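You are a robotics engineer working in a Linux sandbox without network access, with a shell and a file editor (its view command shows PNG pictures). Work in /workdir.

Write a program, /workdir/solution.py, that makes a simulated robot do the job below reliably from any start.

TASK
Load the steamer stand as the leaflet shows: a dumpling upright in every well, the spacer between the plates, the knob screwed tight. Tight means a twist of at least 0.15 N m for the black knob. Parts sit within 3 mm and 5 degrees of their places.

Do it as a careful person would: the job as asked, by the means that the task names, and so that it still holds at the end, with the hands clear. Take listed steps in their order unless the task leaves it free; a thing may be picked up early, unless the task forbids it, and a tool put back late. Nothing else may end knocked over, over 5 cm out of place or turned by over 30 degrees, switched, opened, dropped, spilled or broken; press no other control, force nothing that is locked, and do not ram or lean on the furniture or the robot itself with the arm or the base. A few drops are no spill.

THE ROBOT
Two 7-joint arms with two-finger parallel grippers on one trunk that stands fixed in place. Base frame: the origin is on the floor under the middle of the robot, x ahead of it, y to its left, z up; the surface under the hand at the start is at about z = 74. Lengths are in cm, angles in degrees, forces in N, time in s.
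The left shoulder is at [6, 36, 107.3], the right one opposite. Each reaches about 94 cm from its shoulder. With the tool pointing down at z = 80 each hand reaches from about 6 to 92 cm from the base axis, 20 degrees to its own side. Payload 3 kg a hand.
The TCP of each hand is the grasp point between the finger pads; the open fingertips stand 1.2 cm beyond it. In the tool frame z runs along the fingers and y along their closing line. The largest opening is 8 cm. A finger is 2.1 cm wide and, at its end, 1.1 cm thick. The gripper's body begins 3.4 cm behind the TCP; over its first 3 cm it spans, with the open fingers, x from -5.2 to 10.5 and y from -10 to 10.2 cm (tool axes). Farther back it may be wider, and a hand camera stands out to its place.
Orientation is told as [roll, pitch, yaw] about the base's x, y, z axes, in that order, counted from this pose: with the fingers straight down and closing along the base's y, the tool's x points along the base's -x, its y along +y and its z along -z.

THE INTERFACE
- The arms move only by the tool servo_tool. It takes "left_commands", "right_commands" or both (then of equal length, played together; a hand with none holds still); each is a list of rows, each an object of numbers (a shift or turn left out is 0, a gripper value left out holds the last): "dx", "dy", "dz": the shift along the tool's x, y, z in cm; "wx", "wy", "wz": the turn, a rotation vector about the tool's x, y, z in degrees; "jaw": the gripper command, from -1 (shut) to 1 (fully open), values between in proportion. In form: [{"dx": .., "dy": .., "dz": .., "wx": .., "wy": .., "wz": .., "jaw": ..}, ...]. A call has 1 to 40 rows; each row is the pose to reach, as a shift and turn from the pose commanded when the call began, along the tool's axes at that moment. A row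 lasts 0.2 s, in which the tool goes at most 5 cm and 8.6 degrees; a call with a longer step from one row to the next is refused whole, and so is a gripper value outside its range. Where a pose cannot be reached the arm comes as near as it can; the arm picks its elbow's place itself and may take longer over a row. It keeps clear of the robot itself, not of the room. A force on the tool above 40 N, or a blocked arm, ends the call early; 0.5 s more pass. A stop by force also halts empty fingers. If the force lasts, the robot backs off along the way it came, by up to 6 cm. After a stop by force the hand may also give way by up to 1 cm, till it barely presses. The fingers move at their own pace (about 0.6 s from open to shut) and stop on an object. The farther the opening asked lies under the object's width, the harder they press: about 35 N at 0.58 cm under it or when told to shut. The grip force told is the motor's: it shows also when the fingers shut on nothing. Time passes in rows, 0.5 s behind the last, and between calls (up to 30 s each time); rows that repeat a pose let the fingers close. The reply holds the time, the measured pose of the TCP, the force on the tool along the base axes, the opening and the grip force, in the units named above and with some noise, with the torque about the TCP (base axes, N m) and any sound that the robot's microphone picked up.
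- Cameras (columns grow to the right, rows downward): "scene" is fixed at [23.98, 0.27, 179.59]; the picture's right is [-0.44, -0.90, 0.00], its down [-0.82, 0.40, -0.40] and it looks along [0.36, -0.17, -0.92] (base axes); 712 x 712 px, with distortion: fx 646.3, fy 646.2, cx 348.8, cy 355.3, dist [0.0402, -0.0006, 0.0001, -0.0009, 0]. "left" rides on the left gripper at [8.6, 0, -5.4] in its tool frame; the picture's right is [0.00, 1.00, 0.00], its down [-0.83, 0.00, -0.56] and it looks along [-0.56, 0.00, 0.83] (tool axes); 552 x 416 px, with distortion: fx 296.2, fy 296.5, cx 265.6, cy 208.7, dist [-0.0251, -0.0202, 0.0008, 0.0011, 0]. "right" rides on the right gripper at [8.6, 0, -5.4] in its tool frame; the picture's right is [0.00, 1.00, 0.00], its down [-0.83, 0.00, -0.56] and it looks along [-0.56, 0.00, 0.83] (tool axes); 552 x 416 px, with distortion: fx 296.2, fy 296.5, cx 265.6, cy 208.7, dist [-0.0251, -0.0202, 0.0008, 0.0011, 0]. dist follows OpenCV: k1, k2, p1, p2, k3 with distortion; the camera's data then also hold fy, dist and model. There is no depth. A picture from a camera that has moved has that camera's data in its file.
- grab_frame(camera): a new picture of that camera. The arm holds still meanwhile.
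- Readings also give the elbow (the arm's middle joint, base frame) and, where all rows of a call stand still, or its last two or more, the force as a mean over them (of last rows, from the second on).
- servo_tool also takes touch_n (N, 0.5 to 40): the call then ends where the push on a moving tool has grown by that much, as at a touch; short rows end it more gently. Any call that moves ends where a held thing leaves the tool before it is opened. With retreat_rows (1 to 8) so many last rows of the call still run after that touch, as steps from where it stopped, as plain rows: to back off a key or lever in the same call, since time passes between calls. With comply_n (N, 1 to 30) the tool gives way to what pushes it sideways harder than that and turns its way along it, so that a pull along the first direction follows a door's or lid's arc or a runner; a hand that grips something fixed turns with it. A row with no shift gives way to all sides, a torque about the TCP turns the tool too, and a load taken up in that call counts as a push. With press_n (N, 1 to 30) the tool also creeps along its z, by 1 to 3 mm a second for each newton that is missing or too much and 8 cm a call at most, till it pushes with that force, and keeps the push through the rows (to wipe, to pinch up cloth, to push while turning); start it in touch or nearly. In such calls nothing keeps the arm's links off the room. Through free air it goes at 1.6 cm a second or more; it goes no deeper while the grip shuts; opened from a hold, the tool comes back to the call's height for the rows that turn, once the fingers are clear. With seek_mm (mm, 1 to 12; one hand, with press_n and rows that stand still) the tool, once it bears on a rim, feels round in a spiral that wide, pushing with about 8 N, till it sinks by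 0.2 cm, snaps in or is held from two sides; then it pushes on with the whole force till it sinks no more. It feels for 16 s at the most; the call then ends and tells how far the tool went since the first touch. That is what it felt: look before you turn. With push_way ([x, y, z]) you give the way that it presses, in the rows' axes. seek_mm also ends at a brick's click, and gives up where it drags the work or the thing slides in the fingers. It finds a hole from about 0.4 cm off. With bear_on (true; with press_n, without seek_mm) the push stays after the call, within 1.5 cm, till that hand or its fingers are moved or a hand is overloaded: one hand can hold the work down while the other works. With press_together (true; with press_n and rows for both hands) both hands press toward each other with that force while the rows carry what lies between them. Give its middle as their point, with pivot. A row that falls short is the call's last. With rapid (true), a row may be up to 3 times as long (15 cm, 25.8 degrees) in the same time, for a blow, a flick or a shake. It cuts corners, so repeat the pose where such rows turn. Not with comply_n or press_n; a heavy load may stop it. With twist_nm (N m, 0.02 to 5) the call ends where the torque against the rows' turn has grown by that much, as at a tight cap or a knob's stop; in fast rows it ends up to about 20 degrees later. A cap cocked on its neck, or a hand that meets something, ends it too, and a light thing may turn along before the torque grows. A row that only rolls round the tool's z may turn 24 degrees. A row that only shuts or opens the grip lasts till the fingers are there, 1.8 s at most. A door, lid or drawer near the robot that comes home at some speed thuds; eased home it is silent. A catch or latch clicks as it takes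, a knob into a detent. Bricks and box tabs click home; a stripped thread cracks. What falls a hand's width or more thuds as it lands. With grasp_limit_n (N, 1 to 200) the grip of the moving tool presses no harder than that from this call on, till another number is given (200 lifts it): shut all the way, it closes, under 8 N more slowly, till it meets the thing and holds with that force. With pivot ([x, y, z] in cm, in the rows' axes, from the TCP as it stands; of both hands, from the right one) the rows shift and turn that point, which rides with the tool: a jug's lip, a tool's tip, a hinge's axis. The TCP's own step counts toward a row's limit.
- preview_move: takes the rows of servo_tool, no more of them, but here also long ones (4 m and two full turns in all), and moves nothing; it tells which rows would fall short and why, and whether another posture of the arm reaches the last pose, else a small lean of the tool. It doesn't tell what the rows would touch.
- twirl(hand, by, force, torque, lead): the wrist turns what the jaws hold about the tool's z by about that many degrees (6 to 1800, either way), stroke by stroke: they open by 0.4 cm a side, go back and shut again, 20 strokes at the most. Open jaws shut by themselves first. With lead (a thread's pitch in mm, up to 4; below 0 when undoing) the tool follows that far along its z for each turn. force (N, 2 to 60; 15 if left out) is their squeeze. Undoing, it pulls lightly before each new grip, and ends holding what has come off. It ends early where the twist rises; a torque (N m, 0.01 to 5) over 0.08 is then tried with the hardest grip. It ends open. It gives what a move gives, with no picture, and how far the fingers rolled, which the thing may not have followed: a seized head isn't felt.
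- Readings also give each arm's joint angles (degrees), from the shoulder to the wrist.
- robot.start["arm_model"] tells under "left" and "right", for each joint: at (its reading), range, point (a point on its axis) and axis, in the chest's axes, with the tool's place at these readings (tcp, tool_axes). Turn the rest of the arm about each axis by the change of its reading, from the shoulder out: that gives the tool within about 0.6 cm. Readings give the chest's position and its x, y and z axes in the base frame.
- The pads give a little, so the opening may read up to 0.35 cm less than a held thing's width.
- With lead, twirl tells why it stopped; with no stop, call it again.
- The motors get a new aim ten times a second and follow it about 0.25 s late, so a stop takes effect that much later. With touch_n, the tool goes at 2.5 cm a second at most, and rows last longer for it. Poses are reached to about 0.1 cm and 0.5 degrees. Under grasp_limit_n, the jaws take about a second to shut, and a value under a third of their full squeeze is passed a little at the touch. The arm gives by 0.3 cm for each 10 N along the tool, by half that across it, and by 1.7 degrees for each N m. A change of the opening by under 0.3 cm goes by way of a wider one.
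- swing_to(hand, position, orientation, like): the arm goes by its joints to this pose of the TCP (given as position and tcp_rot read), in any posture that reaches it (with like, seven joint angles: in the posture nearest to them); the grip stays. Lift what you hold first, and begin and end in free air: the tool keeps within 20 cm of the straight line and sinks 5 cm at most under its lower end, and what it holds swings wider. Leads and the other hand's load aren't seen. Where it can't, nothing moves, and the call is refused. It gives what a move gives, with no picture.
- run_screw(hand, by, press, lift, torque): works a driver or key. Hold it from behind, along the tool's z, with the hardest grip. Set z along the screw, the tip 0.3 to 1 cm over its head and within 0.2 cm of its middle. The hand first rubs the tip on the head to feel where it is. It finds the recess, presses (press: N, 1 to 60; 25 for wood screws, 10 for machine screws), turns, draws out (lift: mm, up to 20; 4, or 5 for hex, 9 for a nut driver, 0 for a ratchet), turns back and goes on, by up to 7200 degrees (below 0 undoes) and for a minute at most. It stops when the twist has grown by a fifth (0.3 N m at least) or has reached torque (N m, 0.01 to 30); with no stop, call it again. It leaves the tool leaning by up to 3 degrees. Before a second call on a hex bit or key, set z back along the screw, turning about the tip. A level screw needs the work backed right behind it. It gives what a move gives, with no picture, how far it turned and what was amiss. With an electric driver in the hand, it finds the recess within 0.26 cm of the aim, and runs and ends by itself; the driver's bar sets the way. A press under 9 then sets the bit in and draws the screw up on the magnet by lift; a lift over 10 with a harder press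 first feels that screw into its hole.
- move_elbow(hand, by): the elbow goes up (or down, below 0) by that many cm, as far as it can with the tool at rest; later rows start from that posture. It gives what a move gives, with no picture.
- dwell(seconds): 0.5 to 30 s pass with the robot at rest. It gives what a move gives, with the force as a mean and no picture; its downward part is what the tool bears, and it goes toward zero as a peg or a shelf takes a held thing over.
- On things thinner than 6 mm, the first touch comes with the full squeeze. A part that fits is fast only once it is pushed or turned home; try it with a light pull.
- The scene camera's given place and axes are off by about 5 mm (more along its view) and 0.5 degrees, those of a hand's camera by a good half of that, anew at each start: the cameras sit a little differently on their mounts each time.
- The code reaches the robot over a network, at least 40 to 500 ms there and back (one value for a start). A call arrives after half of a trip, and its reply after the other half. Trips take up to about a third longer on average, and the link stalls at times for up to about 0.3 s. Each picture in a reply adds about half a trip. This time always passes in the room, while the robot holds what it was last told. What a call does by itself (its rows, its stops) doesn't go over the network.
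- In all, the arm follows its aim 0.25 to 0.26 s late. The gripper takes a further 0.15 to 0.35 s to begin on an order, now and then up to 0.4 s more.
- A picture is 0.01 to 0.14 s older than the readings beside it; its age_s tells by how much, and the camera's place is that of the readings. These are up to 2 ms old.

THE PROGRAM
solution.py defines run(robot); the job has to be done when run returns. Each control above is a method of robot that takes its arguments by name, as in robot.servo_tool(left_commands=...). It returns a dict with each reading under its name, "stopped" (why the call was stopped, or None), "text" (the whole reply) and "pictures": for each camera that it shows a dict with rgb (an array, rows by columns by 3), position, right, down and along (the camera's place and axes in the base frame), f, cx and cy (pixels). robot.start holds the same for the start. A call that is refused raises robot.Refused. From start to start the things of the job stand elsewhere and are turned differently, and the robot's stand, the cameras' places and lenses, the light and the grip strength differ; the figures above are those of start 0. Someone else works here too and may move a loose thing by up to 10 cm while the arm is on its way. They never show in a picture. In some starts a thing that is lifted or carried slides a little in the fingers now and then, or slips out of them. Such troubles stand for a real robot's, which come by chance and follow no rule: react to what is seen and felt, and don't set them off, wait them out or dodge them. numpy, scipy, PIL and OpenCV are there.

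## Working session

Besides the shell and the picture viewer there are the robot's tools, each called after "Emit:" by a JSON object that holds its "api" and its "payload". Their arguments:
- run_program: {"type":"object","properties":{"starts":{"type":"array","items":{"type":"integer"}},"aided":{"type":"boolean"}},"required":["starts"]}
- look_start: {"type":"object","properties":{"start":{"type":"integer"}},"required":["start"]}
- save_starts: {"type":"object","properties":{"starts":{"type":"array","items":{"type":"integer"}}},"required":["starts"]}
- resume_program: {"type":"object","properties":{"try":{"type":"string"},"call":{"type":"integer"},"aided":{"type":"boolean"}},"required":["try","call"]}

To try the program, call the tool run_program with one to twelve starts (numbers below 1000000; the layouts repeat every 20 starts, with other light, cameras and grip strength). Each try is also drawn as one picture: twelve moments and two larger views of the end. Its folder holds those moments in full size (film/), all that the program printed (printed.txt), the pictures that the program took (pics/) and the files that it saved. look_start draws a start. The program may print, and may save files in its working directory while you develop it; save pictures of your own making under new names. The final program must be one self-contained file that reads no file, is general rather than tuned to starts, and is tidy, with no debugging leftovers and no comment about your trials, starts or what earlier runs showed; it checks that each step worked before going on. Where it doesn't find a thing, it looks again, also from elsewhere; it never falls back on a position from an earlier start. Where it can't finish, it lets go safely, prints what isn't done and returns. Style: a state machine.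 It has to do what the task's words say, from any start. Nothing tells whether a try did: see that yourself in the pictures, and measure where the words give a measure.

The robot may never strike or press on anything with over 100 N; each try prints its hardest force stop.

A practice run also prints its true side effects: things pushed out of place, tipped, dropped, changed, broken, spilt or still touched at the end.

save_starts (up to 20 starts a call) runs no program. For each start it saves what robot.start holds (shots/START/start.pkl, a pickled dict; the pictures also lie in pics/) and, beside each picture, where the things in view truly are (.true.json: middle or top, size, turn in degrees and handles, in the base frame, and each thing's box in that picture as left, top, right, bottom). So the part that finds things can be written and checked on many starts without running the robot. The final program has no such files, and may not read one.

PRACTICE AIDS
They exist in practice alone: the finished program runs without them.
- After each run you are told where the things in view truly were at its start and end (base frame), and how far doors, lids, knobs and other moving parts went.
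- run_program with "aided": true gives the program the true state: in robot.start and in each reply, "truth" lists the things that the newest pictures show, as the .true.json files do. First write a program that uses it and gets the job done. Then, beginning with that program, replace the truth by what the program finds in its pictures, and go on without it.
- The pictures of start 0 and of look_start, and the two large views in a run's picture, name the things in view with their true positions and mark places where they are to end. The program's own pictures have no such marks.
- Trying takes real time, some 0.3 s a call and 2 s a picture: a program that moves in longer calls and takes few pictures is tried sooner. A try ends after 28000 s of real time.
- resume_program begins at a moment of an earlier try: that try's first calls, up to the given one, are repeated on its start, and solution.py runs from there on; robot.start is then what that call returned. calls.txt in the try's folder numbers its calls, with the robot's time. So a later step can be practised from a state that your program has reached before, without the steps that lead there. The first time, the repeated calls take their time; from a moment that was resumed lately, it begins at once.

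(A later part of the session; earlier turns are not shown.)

```bash
cd /workdir/dev; grep -n -i "dumpl" ../runs/016_start6/solution.py | head -8; grep -n "grasp_limit" ../runs/*/solution.py | cut -c1-170 | awk -F: '!s[$3 $4]++' | head -12; J=1 ./lg 023_start1 0 520 400 | grep ' r ' | sed -e 's/F \[.*ff [0-9.]*//; s/HELD.*//' | awk 'NR%3==0' | cut -c1-130 | tail -48
```

```text
84:    note('right','survey'); ds=[np.array(t['centre'])*flat for t in b.things('dumpling')]
112:    carry(R,'dumpling',ds[0],2.5,6,6,0,-10)
113:    carry(R,'dumpling',ds[1],2.5,6,6,70,15)
114:    carry(R,'dumpling',ds[2],2.4,6,6,40,0)
../runs/006_start3/solution.py:89:        R.jaw(0,grasp_limit_n=6); g=R.p-D; g[2]-=75; b.shot('right','d grip')
../runs/006_start3/solution.py:101:    R.jaw(0,grasp_limit_n=20); g=R.p-C; b.shot('right','s grip')
../runs/010_start3/solution.py:80:    L.jaw(0,grasp_limit_n=200); tell()
../runs/015_start0/solution.py:99:        A.jaw(0,grasp_limit_n=lim); b.shot(A.h,name+' grip')
../runs/017_start0/solution.py:428:        self.servo([{'jaw': -1}], grasp_limit_n=kind.squeeze)
 16.3 r begin/look_over_table/go [66.89,-26.06,112.56] [0.0,10.0,0.0]  J [ 2 17 7 85 0 87 9] E135 
 31.0 r calibrate/slide [60.91,2.03,92.95] [0.1,0.0,34.7]  J [ 19 30 16 98 -10 52 6] E131 
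 38.0 r calibrate/travel/go [58.47,-7.13,93.03] [0.3,21.7,-45.4]  J [ 15 22 9 109 20 57 57] E133 
 43.8 r calibrate/slide [50.85,-4.82,93.07] [0.0,-9.9,35.0]  J [ 18 8 16 134 -4 27 3] E137 
 50.9 r calibrate/travel/go [69.56,1.68,93.15] [-0.1,0.0,114.7]  J [ 14 45 23 75 -18 62 -75] E124 
 111.0 r LP/go [55.86,-25.76,96.98] [0.0,-15.3,80.2]  J [ 7 0 0 136 22 41 -88] E139 
 152.5 r d/travel/go [46.24,-26.2,97.28] [0.0,-8.3,108.5]  J [ 19 -14 -7 149 8 45 -103] E140 
 162.3 r d/grasp/go [53.27,-12.34,77.5] [-0.2,-14.7,-163.2]  J [ 25 32 0 119 3 43 -173] E130 
 168.8 r d/carry_to/travel/rise/go [53.17,-12.1,92.69] [0.3,-14.6,-163.3]  J [ 25 15 0 119 2 60 -171] E136 
 184.2 r d/seat_dumpling/go [60.33,6.72,82.54] [0.1,-15.0,-41.8]  J [ 73 51 -38 94 20 43 73] E122 
 189.3 r d/seat_dumpling/slide [60.53,6.85,80.01] [0.1,-15.0,-41.8]  J [ 72 53 -36 92 21 41 73] E121 
 194.6 r check_wells/view_stack/travel/go [61.74,1.5,95.57] [-0.1,9.8,-41.7]  J [ 58 34 -33 92 30 64 56] E130 
 207.3 r d/grasp/go [64.86,-14.02,77.59] [0.1,-14.9,60.2]  J [ 29 38 -8 113 41 21 -74] E127 
 213.7 r d/carry_to/travel/rise/go [64.78,-14.26,92.47] [0.0,-15.1,60.3]  J [ 36 20 -18 117 29 34 -63] E134 
 224.2 r d/seat_dumpling/settle [57.19,-0.68,81.25] [-0.2,-15.0,74.7]  J [ 40 32 -5 117 34 21 -69] E129 
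 229.0 r d/seat_dumpling/let_go/open [57.24,-0.54,80.08] [-0.2,-15.0,74.7]  J [ 40 34 -5 116 35 20 -70] E129 
 238.6 r d/travel/go [64.78,-22.21,92.56] [0.3,14.9,3.5]  J [ 40 31 -32 100 19 69 -3] E131 
 245.9 r d/grasp/settle [64.66,-21.84,77.65] [-0.1,14.9,3.4]  J [ 37 46 -26 99 26 56 -6] E124 
 254.0 r d/carry_to/travel/go [65.28,-0.07,92.79] [0.2,15.0,1.8]  J [ 46 45 -24 73 24 79 16] E124 
 263.1 r d/seat_dumpling/settle [65.06,0.03,81.16] [-0.1,15.3,1.7]  J [ 45 55 -22 74 27 69 14] E119 
 267.7 r d/seat_dumpling/let_go/open [65.16,0.07,80.13] [-0.1,15.3,1.7]  J [ 45 56 -22 73 27 69 14] E119 
 275.4 r spacer/open [61.97,2.0,95.54] [0.1,10.1,1.6]  J [ 52 36 -24 84 20 71 20] E128 
 283.8 r spacer/grasp/go [76.82,-14.0,77.16] [-0.2,-0.1,7.2]  J [ 33 60 -23 72 26 51 -2] E116 
 289.5 r spacer/carry_to/travel/rise/go [76.95,-14.02,92.53] [0.3,0.0,7.2]  J [ 36 47 -27 74 22 63 0] E123 
 296.3 r spacer/thread/settle [60.91,2.1,90.73] [-0.2,-0.1,24.5]  J [ 55 33 -24 98 16 50 0] E129 
 304.2 r spacer/let_go/open [61.01,2.09,84.98] [-0.2,-0.1,24.5]  J [ 53 39 -21 98 18 45 0] E127 
 312.8 r upper_plate/use/park/go [38.22,-43.12,103.05] [-0.3,0.1,0.3]  J [ 25 -45 -37 158 -28 64 11] E134 
 418.8 r d/open [37.99,-43.02,103.05] [0.1,0.0,0.0]  J [ 23 -45 -35 158 -27 63 10] E134 
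 428.2 r d/grasp/go [53.74,-22.01,82.26] [0.4,0.2,166.3]  J [ 136 -34 -124 133 -51 36 -114] E131 
 435.5 r d/grasp/grip [53.87,-21.75,77.37] [-0.3,0.1,166.7]  J [ 142 -41 -132 130 -60 34 -109] E127 
 445.0 r d/seat_dumpling/go [56.1,4.54,87.9] [0.2,0.1,138.8]  J [ 163 -59 -111 101 -61 66 -65] E121 
 448.6 r d/seat_dumpling/settle [56.25,4.55,86.7] [0.2,0.1,138.8]  J [ 163 -61 -111 100 -63 66 -65] E120 
 453.5 r d/seat_dumpling/let_go/open [56.2,4.51,85.68] [0.2,0.1,138.8]  J [ 163 -62 -111 100 -64 65 -64] E119 
 461.9 r d/travel/go [52.53,-31.62,92.3] [-0.1,-0.2,155.6]  J [ 96 -58 -88 137 -66 68 -106] E124 
 468.9 r d/grasp/settle [53.13,-30.82,77.44] [0.3,0.1,156.1]  J [ 111 -63 -112 133 -83 56 -98] E119 
 477.8 r d/carry_to/travel/go [61.03,-2.08,92.54] [0.0,0.0,81.6]  J [ 156 -52 -111 100 -53 66 -19] E124 
 484.7 r d/seat_dumpling/settle [60.8,-2.15,86.75] [0.1,-0.1,81.6]  J [ 158 -56 -115 101 -58 62 -17] E122 
 489.2 r d/seat_dumpling/let_go/open [60.85,-2.21,85.91] [0.0,-0.1,81.6]  J [ 158 -57 -116 101 -59 61 -17] E121 
 497.6 r d/travel/go [65.3,-33.71,92.64] [0.0,0.1,32.7]  J [113 -80 -87 110 -80 88 12] E113 
 504.9 r d/grasp/settle [64.99,-33.05,77.36] [0.0,0.1,32.7]  J [ 117 -81 -106 110 -87 72 13] E110 
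 513.8 r d/carry_to/travel/go [64.02,3.6,92.48] [0.0,-0.3,35.4]  J [163 -82 -90 83 -82 90 32] E112 
```

```bash
cd /workdir/dev; for n in 5 6; do echo $n;  ./lg 023_start$n 0 2000 220 | grep -v PIC | grep -B9 'SETBACK.*knob does not go'; done; echo; for n in 2 7 8 9 10 12 13 14; do ./lg 023_start$n 0 2000 | grep -e 'thread/seek' -e 'knob/slide' -e 'knob/roll' | awk -v n=$n '{print n,$0}' | cut -c1-190; done
```

```text
5
 708.0 MEAS grasp knob [80.97 42.02 75.04 0. 0. 0. ] score 0.89 from guess 0.12 ERR [0.07 0.22 0.04] yaw 0.0 tilt 0
 710.3 l knob/grasp/grip [80.93,41.9,77.21] [0.1,0.0,64.6] F [0.8,0.3,0.3] Tz -0.01 op 3.02 ff 29.5 
 712.7 l knob/carry_to/travel/rise/go [80.96,41.94,92.4] [0.0,0.0,64.6] F [0.2,-1.1,-1.1] Tz 0.0 op 3.02 ff 29.5 HELD [0.06 0.04 0.7 ] tilt 0 yaw -80 
 716.3 l knob/carry_to/travel/go [66.52,5.91,92.67] [-0.1,0.0,73.5] F [0.2,0.8,-0.7] Tz 0.01 op 3.0 ff 30.0 HELD [0.02 0.02 1.07] tilt 0 yaw -76 
 716.3 MEAS sight_stack plate [ 66.81 6. 83.11 155.5 -0.12 -0.3 ] score 0.93 from guess 0.04 ERR [0.01 0. 0.11] yaw -0.5 tilt 0
 719.3 l knob/thread/settle [66.91,6.16,90.98] [-0.1,0.0,73.6] F [0.2,-0.3,0.5] Tz -0.03 op 3.0 ff 30.2 HELD [ 0.06 -0.01 0.98] tilt 0 yaw -76 
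 720.3 l knob/thread/settle [66.78,5.99,90.73] [-0.1,0.0,73.5] F [0.1,-0.7,-0.2] Tz -0.01 op 3.0 ff 29.9 HELD [ 0.08 -0.04 1.03] tilt 0 yaw -76 
 722.5 l knob/thread/slide [66.77,6.01,89.81] [-0.1,0.0,73.6] F [0.1,0.5,-0.1] Tz 0.0 op 3.0 ff 30.0 HELD [ 0.1 -0.06 1.01] tilt 0 yaw -76 ['STOP8: touch
 728.5 l knob/thread/seek [67.08,6.31,89.81] [-0.1,0.0,73.5] F [2.0,-2.0,1.6] Tz -0.01 op 3.0 ff 30.1 HELD [ 0.1 -0.05 1.01] tilt 0 yaw -76 ['the left tool went since the first touch: [0.29,0.31,0.0]','STOP3: it sank and
 728.5 SETBACK the knob does not go onto the rod knob/thread
6
 569.0 l knob/grasp/grip [78.0,37.52,77.02] [0.2,-0.1,-28.7] F [0.1,0.1,-0.4] Tz 0.04 op 3.01 ff 32.2 
 571.5 l knob/carry_to/travel/rise/go [78.07,37.56,92.43] [0.2,-0.1,-28.7] F [-0.6,-1.0,0.1] Tz 0.03 op 3.01 ff 32.3 HELD [ 0.08 -0. 0.53] tilt 0 yaw 133 
 575.5 l knob/carry_to/travel/go [61.39,7.5,92.79] [-0.1,0.0,72.6] F [-0.2,0.7,-0.3] Tz 0.01 op 3.01 ff 31.8 HELD [0.12 0.06 0.79] tilt 0 yaw 134 
 575.5 MEAS sight_stack plate [ 61.32 7.62 83.07 155.43 -0.14 -0.4 ] score 0.93 from guess 0.08 ERR [0.02 0.02 0.07] yaw -0.6 tilt 0
 579.2 l knob/thread/settle [61.24,7.67,90.77] [-0.1,0.0,72.6] F [0.4,0.4,0.7] Tz -0.01 op 3.01 ff 32.2 HELD [0.08 0.02 0.77] tilt 0 yaw 134 
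 580.3 l knob/thread/settle [61.32,7.56,90.56] [-0.1,0.0,72.6] F [0.7,0.4,-0.7] Tz 0.03 op 3.01 ff 32.0 HELD [ 0.16 -0.03 0.76] tilt 0 yaw 134 
 581.3 l knob/thread/settle [61.3,7.65,90.55] [-0.1,0.0,72.6] F [0.3,0.0,-1.0] Tz 0.01 op 3.01 ff 32.1 HELD [ 0.14 -0.04 0.75] tilt 0 yaw 134 
 583.6 l knob/thread/slide [61.34,7.7,89.55] [0.0,0.0,72.6] F [-0.3,0.0,0.4] Tz 0.04 op 3.01 ff 32.5 HELD [0.11 0.01 0.75] tilt 0 yaw 134 ['STOP8: touch
 589.0 l knob/thread/seek [61.02,7.76,89.53] [0.0,0.0,72.5] F [1.1,0.0,1.9] Tz -0.01 op 3.01 ff 32.4 HELD [ 0.16 -0.03 0.73] tilt 0 yaw 134 ['the left tool went since the first touch: [-0.34,0.05,0.0]','STOP3: it sank an
 589.0 SETBACK the knob does not go onto the rod knob/thread

2  148.9 l LP/thread/seek [66.34,7.4,82.18] [0.4,52.5,54.2] F [-1.0,-0.4,-0.3] Tz -0.03 op 1.95 ff 27.7 HELD [-1.03 -0.03 0.92] tilt 1 yaw -48 
2  622.7 l knob/roll [66.26,7.36,89.41] [0.0,0.0,174.2] F [0.6,-1.4,4.1] Tz 0.01 op 3.03 ff 27.6 HELD [-0.05 0.07 0.71] tilt 0 yaw 80 
2  624.6 l knob/slide [66.11,7.39,89.44] [0.0,0.0,174.6] F [-0.7,0.2,-0.4] Tz -0.01 op 3.03 ff 27.7 HELD [-0.01 -0.01 0.74] tilt 0 yaw 80 ['STOP5: touch
7  613.5 l knob/roll [63.06,4.95,89.47] [0.1,0.0,171.4] F [-1.4,-2.3,3.1] Tz -0.06 op 3.08 ff 29.8 HELD [-0.07 -0.04 0.77] tilt 0 yaw -155 
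7  615.1 l knob/slide [63.0,5.03,89.44] [0.1,0.1,171.6] F [0.5,-0.9,-0.3] Tz 0.03 op 3.08 ff 29.8 HELD [0. 0.03 0.74] tilt 0 yaw -156 ['STOP4: touch
8  549.3 l knob/roll [67.03,-4.85,89.49] [0.1,0.1,166.0] F [-3.3,2.0,3.7] Tz 0.02 op 3.07 ff 21.8 HELD [0.18 0.01 0.79] tilt 0 yaw -144 
8  551.1 l knob/slide [67.02,-4.84,89.49] [0.1,0.2,166.1] F [-2.0,-0.4,-1.5] Tz 0.03 op 3.07 ff 22.2 HELD [0.19 0.01 0.79] tilt 0 yaw -144 ['STOP6: touch
9  306.3 r spacer/thread/seek [61.03,12.01,85.28] [0.2,-15.1,61.1] F [0.2,-0.5,-0.2] Tz -0.04 op 2.06 ff 10.3 HELD [ 0.25 -0.02 1.36] tilt 1 yaw -144 ['the right tool went since the first to
9  522.9 l knob/thread/seek [61.03,12.36,89.36] [0.0,0.2,76.5] F [-0.3,-0.1,0.4] Tz -0.02 op 3.05 ff 32.6 HELD [0.06 0.02 0.56] tilt 0 yaw -160 ['the left tool went since the first touch: [-
9  527.0 l knob/roll [60.98,12.34,89.26] [-0.1,0.0,176.2] F [-2.4,0.6,2.8] Tz -0.02 op 3.05 ff 33.5 HELD [0.12 0.03 0.56] tilt 0 yaw -161 
9  528.6 l knob/slide [60.99,12.39,89.28] [0.1,0.0,176.5] F [-0.7,-1.2,-1.3] Tz 0.01 op 3.01 ff 33.0 HELD [ 0.11 -0.02 0.58] tilt 0 yaw -162 ['STOP5: touch
10  624.3 l knob/roll [51.04,1.98,89.28] [-0.1,0.1,162.3] F [0.6,3.7,3.3] Tz -0.01 op 3.08 ff 28.2 HELD [ 0.05 -0.04 0.58] tilt 0 yaw -151 
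10  626.2 l knob/slide [50.99,1.94,89.28] [-0.1,0.1,162.5] F [-1.0,0.1,-0.6] Tz -0.02 op 3.08 ff 27.6 HELD [0.12 0.01 0.58] tilt 0 yaw -152 ['STOP5: touch
12  619.7 l knob/thread/seek [59.57,2.49,89.38] [0.3,0.0,67.8] F [0.1,0.2,0.1] Tz 0.0 op 3.01 ff 39.1 HELD [-0.02 -0.03 0.58] tilt 0 yaw -163 ['the left tool went since the first touch: [-0.
12  623.9 l knob/roll [59.56,2.56,89.29] [0.4,-0.1,167.7] F [-1.8,2.1,3.2] Tz -0.02 op 3.01 ff 38.7 HELD [ 0.03 -0.05 0.59] tilt 0 yaw -163 
12  625.5 l knob/slide [59.51,2.53,89.29] [0.3,-0.1,167.9] F [-0.7,1.6,-0.3] Tz -0.03 op 3.01 ff 38.7 HELD [-0. 0.03 0.59] tilt 0 yaw -163 ['STOP5: touch
13  145.8 l LP/thread/seek [56.23,-2.98,83.93] [-0.3,51.9,49.2] F [0.1,0.4,-0.9] Tz 0.02 op 1.9 ff 34.3 HELD [-1.02 0.03 1.02] tilt 0 yaw -45 
13  570.2 l knob/roll [56.05,-3.04,89.38] [0.2,0.0,161.7] F [-1.8,-2.7,2.7] Tz 0.03 op 3.07 ff 34.5 HELD [ 0.03 -0.06 0.68] tilt 0 yaw 176 
13  572.2 l knob/slide [56.03,-2.99,89.38] [0.2,0.0,161.9] F [-1.3,0.5,-0.3] Tz 0.03 op 3.07 ff 33.8 HELD [ 0.07 -0.01 0.68] tilt 0 yaw 176 ['STOP6: touch
14  480.1 l knob/roll [55.34,11.81,89.3] [-0.1,0.0,173.8] F [-0.3,1.3,3.4] Tz -0.03 op 3.07 ff 24.4 HELD [-0.04 0.02 0.6 ] tilt 0 yaw -160 
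14  481.6 l knob/slide [55.3,11.83,89.3] [-0.1,0.0,174.1] F [-1.1,1.0,-0.3] Tz 0.02 op 3.07 ff 24.3 HELD [-0.1 0.04 0.6 ] tilt 0 yaw -159 ['STOP5: touch
```

```bash
cd /workdir && cat src/p1_model.py src/p2_vision.py
```

```text
"""Loads the steamer stand in the leaflet's order: lower plate, three dumplings, spacer,
upper plate staggered by 60 degrees, three dumplings, knob.

Lengths are in cm, angles in degrees and forces in N. A pose is [x, y, z, yaw, pitch, roll]
of the middle of a part's underside; a plate has a well toward its yaw. A hand's attitude is
its yaw and its tilt about the closing line; with a positive tilt the wrist leans toward the yaw.
"""
from dataclasses import dataclass

import cv2
import numpy as np
from scipy import ndimage
from scipy.spatial.transform import Rotation

UP = np.array([0.0, 0.0, 1.0])
FLAT = np.array([1.0, 1.0, 0.0])

# Heights over the board that the stand is on.
TABLE_GUESS = 74.5
TIER_SEATS = (2.2, 8.0)
SPACER_SEAT = 5.8
SPACER_RELEASE = 7.7
KNOB_SEAT = 11.6
KNOB_GRIP = 14.0
STUD_TOP = 12.8
TRAVEL = 17.5

WELL_CIRCLE = 4.6
WELL_FLOOR = 0.3
STAGGER = 60
TIGHT_NM = 0.15
STROKE = 260
MAX_STROKES = 16
STRETCH_LIMIT = 70.5
MAX_SETBACKS = 30


class Setback(Exception):
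    """A step did not work out; its state is tried again after a fresh look."""


# ---------------------------------------------------------------- geometry

def heading(angle):
    return np.array([np.cos(np.radians(angle)), np.sin(np.radians(angle)), 0.0])


def bearing(vector):
    return np.degrees(np.arctan2(vector[1], vector[0]))


def span(a, b):
    """The level distance between two places."""
    return np.hypot(a[0] - b[0], a[1] - b[1])


def wrap(angle, period=360):
    return (angle + period / 2) % period - period / 2


def attitude(yaw, tilt, roll=0.0):
    """The tool's axes, as columns in the base frame."""
    return Rotation.from_euler('xyz', [roll, tilt, yaw], degrees=True).as_matrix() @ np.diag([-1.0, 1.0, -1.0])


def upright(place, yaw=0.0):
    return np.r_[place[:3], yaw, 0.0, 0.0]


def turn_of(pose):
    return Rotation.from_euler('zyx', pose[3:6], degrees=True)


def placed(points, pose):
    return turn_of(pose).apply(points) + pose[:3]


def solid(*profile, at=(0, 0, 0)):
    """Points on a convex solid of revolution, given by (radius, height) pairs."""
    circle = np.array([heading(angle) for angle in range(0, 360, 5)])
    return np.vstack([circle * radius + UP * height for radius, height in profile]) + at


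def balls(size, height, circle=0.0, count=1):
    """Spheres [x, y, z, radius] in a ring; they stand in for a thing when moves are planned."""
    return np.array([np.r_[heading(360 * k / count) * circle + UP * height, size] for k in range(count)])


# ---------------------------------------------------------------- the parts

@dataclass(frozen=True, eq=False)
class Kind:
    name: str
    colour: str      # its class in View.colours
    radius: float
    waist: float     # the height at which it is widest
    shape: tuple     # convex pieces whose outlines show in a picture
    body: np.ndarray
    width: float     # between the pads
    gape: float      # the opening for taking it
    squeeze: float
    fingertips: float  # the height that the fingers reach down to
    tilts: tuple     # of the hand, best first

    def grip_height(self, tilt):
        tilt = np.radians(tilt)
        return self.fingertips + 1.2 * np.cos(tilt) + 1.05 * abs(np.sin(tilt))


WELLS = tuple(solid((2.84, 1.3), at=WELL_CIRCLE * heading(a)) for a in (0, 120, 240))
VENTS = tuple(solid((0.18, 1.25), at=out * heading(a) + side * heading(a + 90))
              for a in (60, 180, 300) for out, side in ((6.25, 0), (5.425, 0.476), (5.425, -0.476)))

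STAND = Kind('stand', 'grey', 5.8, 0.3, (solid((5.79, 0.33)),),
             np.vstack([balls(0.8, 0, 5, 16)] + [balls(0.4, z) for z in np.arange(12.4, 1, -0.5)]),
             0.8, 3.0, 200, 12.0, (0, -10, -20, 15))
PLATE = Kind('plate', 'grey', 8.0, 1.3, (solid((8.0, 1.25)),) + WELLS + VENTS,
             np.vstack([balls(0.7, 0.6, 7.3, 30), balls(0.7, 0.6, 5, 15), balls(1.2, 2.6)]),
             2.0, 4.0, 200, 1.6, (0, -8, -14, -20, 15, 30, 45))
DUMPLING = Kind('dumpling', 'pale', 1.85, 1.4,
                (solid((1.0, 0), (1.6, 0.45), (1.83, 0.95), (1.86, 1.35), (1.68, 1.95), (1.2, 2.6), (0.1, 3.9)),),
                np.vstack([balls(1.9, 1.4), balls(0.8, 3.1)]),
                3.55, 6.0, 6, 1.15, (0, 8, -8, 15, -15, 22, -20, 30))
SPACER = Kind('spacer', 'brass', 1.1, 1.1,
              (solid((1.07, 0), (1.07, 2.2)), solid((1.07, 2.2)), solid((0.45, 2.2))),
              balls(1.5, 1.1), 2.1, 4.2, 12, 1.0, (0, -8, -14, -20, 15, 25))
KNOB = Kind('knob', 'dark', 1.6, 1.9, (solid((1.55, 1.25), (1.55, 2.55), (0.8, 2.85)),),
            balls(1.8, 1.7), 3.05, 5.0, 200, 0.9, (0, -8, -14, -20, 15, 30))

# The lower plate goes down with the hand leaning, so that the rod passes between palm and camera.
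ROD_TILT = 52


# ---------------------------------------------------------------- vision

CELL = 0.25
OPPONENT = np.array([[1, -1, 0], [0, 1, -1], [1 / 3, 1 / 3, 1 / 3]], np.float32).T
# Log red/green and green/blue ratios, counted from those of the wooden board.
HUES = {'wood': (0, 0), 'grey': (-0.29, -0.23), 'leaf': (-0.6, 0.33), 'sheen': (-0.47, 0.03),
        'brass': (0.05, 0.62), 'blue': (-0.75, -0.55)}
MOUNT_SLACK = (0.3, 0.3, 0.5, 0.3, 0.3, 0.3)
ON_BOARD = (1, 1, 0, 0, 0, 0)


def grid(middle, half_x, half_y):
    xs, ys = np.arange(-half_x, half_x, CELL), np.arange(-half_y, half_y, CELL)
    return np.stack(np.meshgrid(xs + middle[0], ys + middle[1], indexing='ij'), -1)


def ring_mean(mask, inner, outer):
    """The share of a ring round each cell of a grid that the mask covers."""
    cells = int(outer / CELL)
    distance = np.hypot(*np.ogrid[-cells:cells + 1, -cells:cells + 1]) * CELL
    kernel = ((distance >= inner) & (distance <= outer)).astype(np.float32)
    return cv2.filter2D(mask.astype(np.float32), -1, kernel / kernel.sum(), borderType=cv2.BORDER_CONSTANT)


class View:
    """A hand camera's picture. The mount is the shift and turn by which the camera sits off its given place."""

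    def __init__(self, picture, mount, wood, opening, loaded):
        u, _, vt = np.linalg.svd(np.c_[picture['right'], picture['down'], picture['along']])
        self.lens, self.mount, self.wood = picture, mount, wood
        self.place, self.axes = np.array(picture['position']), u @ vt
        self.rgb = cv2.GaussianBlur(picture['rgb'].astype(np.float32), (0, 0), 0.7) + 4
        self.opening, self.loaded = opening, loaded

    def project(self, points, mount=None):
        mount = self.mount if mount is None else mount
        seen = (points - self.place) @ self.axes - mount[:3]
        seen = seen @ Rotation.from_rotvec(mount[3:], degrees=True).as_matrix()
        x, y = (seen[:, :2] / np.maximum(seen[:, 2:], 0.1)).T
        k1, k2, p1, p2 = self.lens['dist'][:4]
        rr = np.minimum(x * x + y * y, 1.6)
        gain = 1 + k1 * rr + k2 * rr * rr
        return np.c_[(x * gain + 2 * p1 * x * y + p2 * (rr + 2 * x * x)) * self.lens['f'] + self.lens['cx'],
                     (y * gain + 2 * p2 * x * y + p1 * (rr + 2 * y * y)) * self.lens['fy'] + self.lens['cy']]

    def shows(self, pixels):
        """Which pixels lie in the picture and are hidden neither by the fingers nor by their load."""
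        rows, columns = self.rgb.shape[:2]
        u, v = pixels.T
        aside, down = abs(u - self.lens['cx']) / self.lens['f'], (v - self.lens['cy']) / self.lens['fy']
        hidden = (down > 0.24) & (aside > 0.042 * self.opening - 0.02)
        if self.loaded:
            hidden |= (down > 0.1) & (aside < 0.25)
        return (u > 3) & (u < columns - 4) & (v > 3) & (v < rows - 4) & ~hidden

    def sample(self, pixels):
        return cv2.remap(self.rgb, pixels.astype(np.float32), None, cv2.INTER_LINEAR,
                         borderMode=cv2.BORDER_REPLICATE)

    def tones(self, cells, height):
        """Hue and brightness of a level grid's cells, and which of them are in view."""
        pixels = self.project(np.c_[cells.reshape(-1, 2), np.full(cells.size // 2, height)])
        rgb = cv2.GaussianBlur(self.sample(pixels.reshape(cells.shape)), (0, 0), 0.6)
        return np.log(rgb) @ OPPONENT, self.shows(pixels).reshape(cells.shape[:2])

    def wood_tone(self, cells, height):
        tones, seen = self.tones(cells, height)
        brown = tones[seen & (tones[..., 0] > 0.18) & (tones[..., 1] > 0.08)]
        if len(brown) < 1000:
            raise Setback('the board is not in view')
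        tone = np.median(brown, 0)
        for _ in range(5):
            tone = np.median(brown[np.linalg.norm(brown[:, :2] - tone[:2], axis=1) < 0.12], 0)
        return tone

    def colours(self, cells, height):
        tones, seen = self.tones(cells, height)
        tones = tones - self.wood
        nearest = np.argmin([np.hypot(tones[..., 0] - a, tones[..., 1] - b) for a, b in HUES.values()], axis=0)
        masks = {name: seen & (nearest == k) for k, name in enumerate(HUES)}
        dark = tones[..., 2] < -0.15
        return dict(masks, seen=seen, dark=masks['grey'] & dark, pale=masks['grey'] & ~dark,
                    ground=masks['wood'] | masks['leaf'] | masks['sheen'])

    def spots(self, kind, cells, height):
        """Where something of this kind's colour and size may stand at that height: (score, place), best first."""
        masks = self.colours(cells, height + kind.waist)
        large = kind.radius > 3
        inside = (0.6 * kind.radius * large, 0.94 * kind.radius)
        around = (kind.radius + 0.3, kind.radius + 1.6) if large else (kind.radius + 0.7, kind.radius + 1.7)
        score = (ring_mean(masks[kind.colour], *inside) / np.maximum(ring_mean(masks['seen'], *inside), 0.6)
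                 * ring_mean(masks['ground'], *around) / np.maximum(ring_mean(masks['seen'], *around), 0.5))
        score = cv2.GaussianBlur(score, (0, 0), 1)
        peaks = (score > 0.45) & (score == ndimage.maximum_filter(score, int(2 * kind.radius / CELL)))
        found = [(score[i, j], np.r_[cells[i, j], height]) for i, j in zip(*np.nonzero(peaks))]
        return sorted(found, key=lambda spot: -spot[0])

    def outline(self, shape, pose, mount):
        """Points of the shape on its pieces' outlines in view: points, pixels, normals, the pieces' sizes."""
        found = []
        for piece in shape:
            pixels = self.project(placed(piece, pose), mount)
            hull = cv2.convexHull(pixels.astype(np.float32), returnPoints=False)[:, 0]
            sides = np.linalg.norm(pixels[hull] - pixels[np.roll(hull, 1)], axis=1)
            length, count = max(sides.sum(), 1e-3), int(np.clip(sides.sum() / 5, 8, 90))
            marks = (np.arange(count) + 0.5) * length / count
            here, ahead, behind = (
                np.array([np.interp(marks + shift, np.cumsum(sides), column, period=length)
                          for column in np.c_[piece, pixels][hull].T]).T for shift in (0, 1, -1))
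            normals = (ahead - behind)[:, [4, 3]] * [1, -1]
            normals /= np.maximum(np.linalg.norm(normals, axis=1, keepdims=True), 1e-9)
            found.append(np.c_[here, normals, np.full(count, length / 7)])
        found = np.vstack(found)
        found = found[self.shows(found[:, 3:5])]
        return found[:, :3], found[:, 3:5], found[:, 5:7], found[:, 7]

    def edges(self, pixels, normals, reach):
        """The clearest edge within reach along each normal: its pixel and a weight from 0 to 1."""
        limit = np.ceil(reach.max()) + 1
        steps = np.arange(-limit, limit + 0.1, 0.5)
        tones = self.sample(pixels[:, None] + normals[:, None] * steps[:, None])
        tones = tones @ OPPONENT / tones.mean((1, 2), keepdims=True)
        slope = np.linalg.norm((tones[:, 2:] - tones[:, :-2]) * [2, 2, 1], axis=2)
        before, peak, after = slope[:, :-2], slope[:, 1:-1], slope[:, 2:]
        away = steps[2:-2] / reach[:, None]
        merit = peak * (1 - 0.6 * away ** 2) * ((peak >= before) & (peak >= after) & (abs(away) <= 1))
        best = np.arange(len(pixels)), merit.argmax(1)
        offset = steps[2:-2][best[1]] + 0.25 * (before - after)[best] / np.minimum((before - 2 * peak + after)[best], -1e-6)
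        found = merit[best] > 0
        return pixels + normals * (offset * found)[:, None], np.clip(peak[best] / 0.08 - 0.15, 0, 1) * found


def fit(views, shape, pose, slack, reaches, mount_slack=(0,) * 6):
    """Draws a shape's outlines onto the edges in the views.

    The slacks tell how far pose and mount may be off, 0 fixing a value; the reaches, in pixels, how
    far edges are sought in each round. Returns pose, mount and the share of the outline that lies on
    edges in the worst view.
    """
    prior, state = np.r_[pose, np.zeros(6)], np.r_[pose, views[0].mount]
    slack = np.r_[slack, mount_slack].astype(float)
    free = slack > 0
    nudges = np.diag(slack)[free]

    def misses(marks, values):
        return [((view.project(placed(points, values[:6]), values[6:]) - edge) * normals).sum(1)
                for view, points, normals, edge, _ in marks]

    for reach in reaches:
        marks = []
        for view in views:
            points, pixels, normals, size = view.outline(shape, state[:6], state[6:])
            if len(points) < 8:
                return state[:6], state[6:], 0.0
            marks.append((view, points, normals, *view.edges(pixels, normals, np.clip(size, 1.5, reach))))
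        weight = np.concatenate([mark[4] for mark in marks])
        miss = np.concatenate(misses(marks, state))
        slopes = np.array([np.concatenate(misses(marks, state + nudge / 100)) - miss for nudge in nudges]).T * 100
        step = np.zeros(len(nudges))
        for _ in range(8):
            trusted = slopes.T * weight / (1 + ((miss + slopes @ step) * 5 / reach) ** 2)
            step = -np.linalg.solve(trusted @ slopes + 0.3 * np.eye(len(step)),
                                    trusted @ miss + 0.3 * (state - prior)[free] / slack[free])
        state = state + step @ nudges
    score = min(np.mean((abs(miss) < 0.6 * reaches[-1]) & (mark[4] > 0.2))
                for miss, mark in zip(misses(marks, state), marks))
    return state[:6], state[6:], score


def measure(view, kind, pose, slack=ON_BOARD, doubt=0.8):
    """A part's pose and the fit's score, from a guess that is good to about `doubt` cm."""
    scale = view.lens['f'] / np.linalg.norm(pose[:3] + UP * kind.waist - view.place)
    fine = max(2.0, 0.13 * scale) if kind.radius < 3 else 2.0
    reaches = (max(doubt * scale, fine), max(doubt * scale / 2, fine), fine, fine)
    if kind is not PLATE:
        pose, _, score = fit([view], kind.shape, pose, slack, reaches)
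        return pose, score
    pose, _, rim = fit([view], kind.shape[:1], pose, slack, reaches)
    turnable = np.maximum(slack, [0, 0, 0, 10, 0, 0])
    tries = [fit([view], WELLS + VENTS, pose + [0, 0, 0, turn, 0, 0], (0, 0, 0, 10, 0, 0), (6, 3, 2))
             for turn in (0, *range(-60, 60, 8))]
    pose, _, score = fit([view], kind.shape, max(tries, key=lambda t: t[2])[0], turnable, (3, 2, 2))
    return pose, min(rim, score + 0.2)
```

```bash
cd /workdir && cat src/p3_arm.py
```

```text
# ---------------------------------------------------------------- the arms

class Arm:
    """One arm with its gripper and camera. Moves are counted from the measured pose."""

    def __init__(self, robot, readings, name):
        self.robot, self.readings, self.name = robot, readings, name
        self.side = 1 if name == 'left' else -1
        joint = robot.start['arm_model'][name]['point'][0]
        self.shoulder = np.array(readings['chest position']) + np.array(joint) @ np.array(readings['chest axes'])
        self.mount = np.zeros(6)
        self.wood = None
        self.load = None

    def read(self, key):
        return self.readings[f'{self.name}_{key}']

    @property
    def position(self):
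        return np.array(self.read('position'))

    @property
    def axes(self):
        roll, tilt, yaw = self.read('tcp_rot')
        return attitude(yaw, tilt, roll)

    @property
    def tilt(self):
        return self.read('tcp_rot')[1]

    @property
    def yaw(self):
        """The yaw, counted on past half a turn as far as the wrist is wound."""
        wound = self.outward(self.position) + self.side * self.read('joint angles')[6]
        return wound + wrap(self.read('tcp_rot')[2] - wound)

    def outward(self, place):
        return bearing(place[:3] - self.shoulder)

    def yaws(self, place):
        """The yaws that the wrist can take over a place, in rising order."""
        return np.sort(self.outward(place) + self.side * np.arange(-170, 101, 10))

    def stretch(self, position, axes):
        """How far the wrist is from the shoulder with the tool in this pose."""
        wrist = position - 20.7 * axes[:, 2] - self.shoulder
        along = wrist @ axes[:, 2]
        return np.hypot(along, np.sqrt(max(wrist @ wrist - along ** 2, 0)) - 8.8)

    def within_reach(self, position, axes, limit=STRETCH_LIMIT):
        while self.stretch(position, axes) > limit and span(position, self.shoulder) > 30:
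            position = position - 0.2 * heading(self.outward(position))
        return position

    def servo(self, rows, **options):
        """Plays rows; tells whether they were stopped."""
        reply = self.robot.servo_tool(**{f'{self.name}_commands': rows}, **options)
        self.readings.update(reply)
        if self.load and ('left the tool' in (reply['stopped'] or '') or self.read('finger_force') < 1.5
                          or self.read('opening') < self.load.width - 0.7):
            kind, self.load = self.load, None
            raise Setback(f'the {kind.name} slipped out of the fingers')
        return bool(reply['stopped'])

    def follow(self, path, **options):
        position, axes = self.position, self.axes
        steps = [np.r_[(goal - position) @ axes, Rotation.from_matrix(axes.T @ turn).as_rotvec(degrees=True)]
                 for goal, turn in path]
        return self.servo([dict(zip(('dx', 'dy', 'dz', 'wx', 'wy', 'wz'), map(float, step))) for step in steps],
                          **options)

    def go(self, position, yaw=None, tilt=None, step=4.0, **options):
        """Moves through free air, on a line that is drawn in toward the shoulder where it is out of reach."""
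        start, start_turn = self.position, np.array([self.yaw, self.tilt])
        turn = np.array([self.yaw if yaw is None else yaw, self.tilt if tilt is None else tilt]) - start_turn
        count = int(max(1, np.ceil(np.linalg.norm(position - start) / step), np.ceil(np.linalg.norm(turn) / 7)))
        path = []
        for share in np.minimum(np.arange(1, count + 3) / count, 1):
            axes = attitude(*start_turn + share * turn)
            path.append((self.within_reach(start + share * (position - start), axes, STRETCH_LIMIT + 0.5), axes))
        for part in np.array_split(np.arange(len(path)), np.ceil(len(path) / 22)):
            if self.follow([path[k] for k in part], **options) or np.linalg.norm(self.position - path[part[-1]][0]) > 2:
                raise Setback(f'the {self.name} hand did not get through: {self.readings["stopped"]}')

    def settle(self, goal, offset=(0, 0, 0), tolerance=0.06):
        """Brings a point of the tool frame to a goal nearby, closer than one move does."""
        for _ in range(4):
            error = goal - self.position - self.axes @ offset
            if np.hypot(*error[:2]) < tolerance and abs(error[2]) < 0.15:
                return
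            count = int(np.ceil(np.linalg.norm(error) / 0.5))
            self.follow([(self.position + 0.85 * error * min(k / count, 1), self.axes) for k in range(1, count + 2)],
                        touch_n=8)
        if np.linalg.norm(goal - self.position - self.axes @ offset) > 0.4:
            raise Setback(f'the {self.name} hand does not come to its place')

    def slide(self, rise, step, **options):
        """Moves straight up or down; tells whether it was stopped on the way."""
        count = int(np.clip(np.ceil(abs(rise) / step), 1, 40))
        return self.follow([(self.position + UP * rise * k / count, self.axes) for k in range(1, count + 1)], **options)

    def seek(self):
        """Presses down lightly and feels round until the load drops in."""
        self.servo([{}] * 3, press_n=3, seek_mm=6, push_way=(-UP @ self.axes).tolist())

    def roll(self, angle, pace=22, **options):
        """Turns about the tool's axis, clockwise from above; tells whether it was stopped on the way."""
        count = int(np.ceil(abs(angle) / pace))
        return self.servo([{'wz': float(angle * min(k / count, 1))} for k in range(1, count + 3)], **options)

    def open(self, width):
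        self.load = None
        if abs(self.read('opening') - width) > 0.2:
            self.servo([{'jaw': width / 4 - 1}])

    def grip(self, kind):
        self.servo([{'jaw': -1}], grasp_limit_n=kind.squeeze)
        if abs(self.read('opening') - kind.width) > 0.45:
            self.open(kind.gape)
            raise Setback(f'the fingers did not close on the {kind.name}')
        self.load = kind

    def twist(self):
        """The torque against a clockwise turn, as a mean of several readings."""
        torques = [self.read('torque')[2]]
        for _ in range(3):
            self.readings.update(self.robot.dwell(seconds=0.5))
            torques.append(self.read('torque')[2])
        return np.mean(torques)

    def look(self):
        picture = self.robot.grab_frame(camera=self.name)['pictures'][self.name]
        return View(picture, self.mount, self.wood, self.read('opening'), self.load not in (None, PLATE))


def hand_boxes(opening):
    """Fingers, palm, marker, camera bracket and wrist as boxes in the tool frame: lower and upper corners."""
    gap = opening / 2
    boxes = np.array([[-1.05, gap, -1.0, 1.05, gap + 1.3, 1.2], [-1.05, -gap - 1.3, -1.0, 1.05, -gap, 1.2],
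                      [-1.3, gap, -3.4, 1.3, gap + 3, -1.0], [-1.3, -gap - 3, -3.4, 1.3, -gap, -1.0],
                      [-3.2, -10.2, -11, 3.2, 10.2, -3.37], [-5.2, -2, -11, -3, 2, -4.5],
                      [3, -2.2, -11, 4.4, 2.2, -5.9], [3, -0.7, -11, 10.5, 0.7, -7],
                      [7.5, -1.4, -11, 10.5, 1.4, -3.4], [-5.5, -5.5, -30, 5.5, 5.5, -9.5]])
    return boxes[:, :3], boxes[:, 3:]


def strain(arm, position, yaw, tilt, opening, obstacles):
    """How awkward a pose of the hand is; infinite where it is out of reach or touches an obstacle."""
    axes = attitude(yaw, tilt)
    stretch = max(arm.stretch(position, axes), arm.stretch(position + 6 * UP, axes))
    lower, upper = hand_boxes(opening)
    near = obstacles[np.linalg.norm(obstacles[:, :3] - position, axis=1) < 36]
    middles = ((near[:, :3] - position) @ axes)[:, None]
    gaps = np.linalg.norm(np.maximum(np.maximum(lower - middles, middles - upper), 0), axis=2) - near[:, 3:]
    gap = gaps.min(initial=3.0)
    lean = -axes[:, 2] * FLAT
    inward, across = max(-lean @ heading(arm.outward(position)), 0), max(-arm.side * lean[1], 0)
    if stretch > STRETCH_LIMIT or gap < 0.25 or inward > 0.38:
        return np.inf
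    wound = abs(arm.side * (yaw - arm.outward(position)) + 20)
    return max(1 / gap - 0.7, 0) + 0.2 * max(stretch - 66, 0) + 0.3 * (wound / 140) ** 2 + 0.6 * (inward + across)
```

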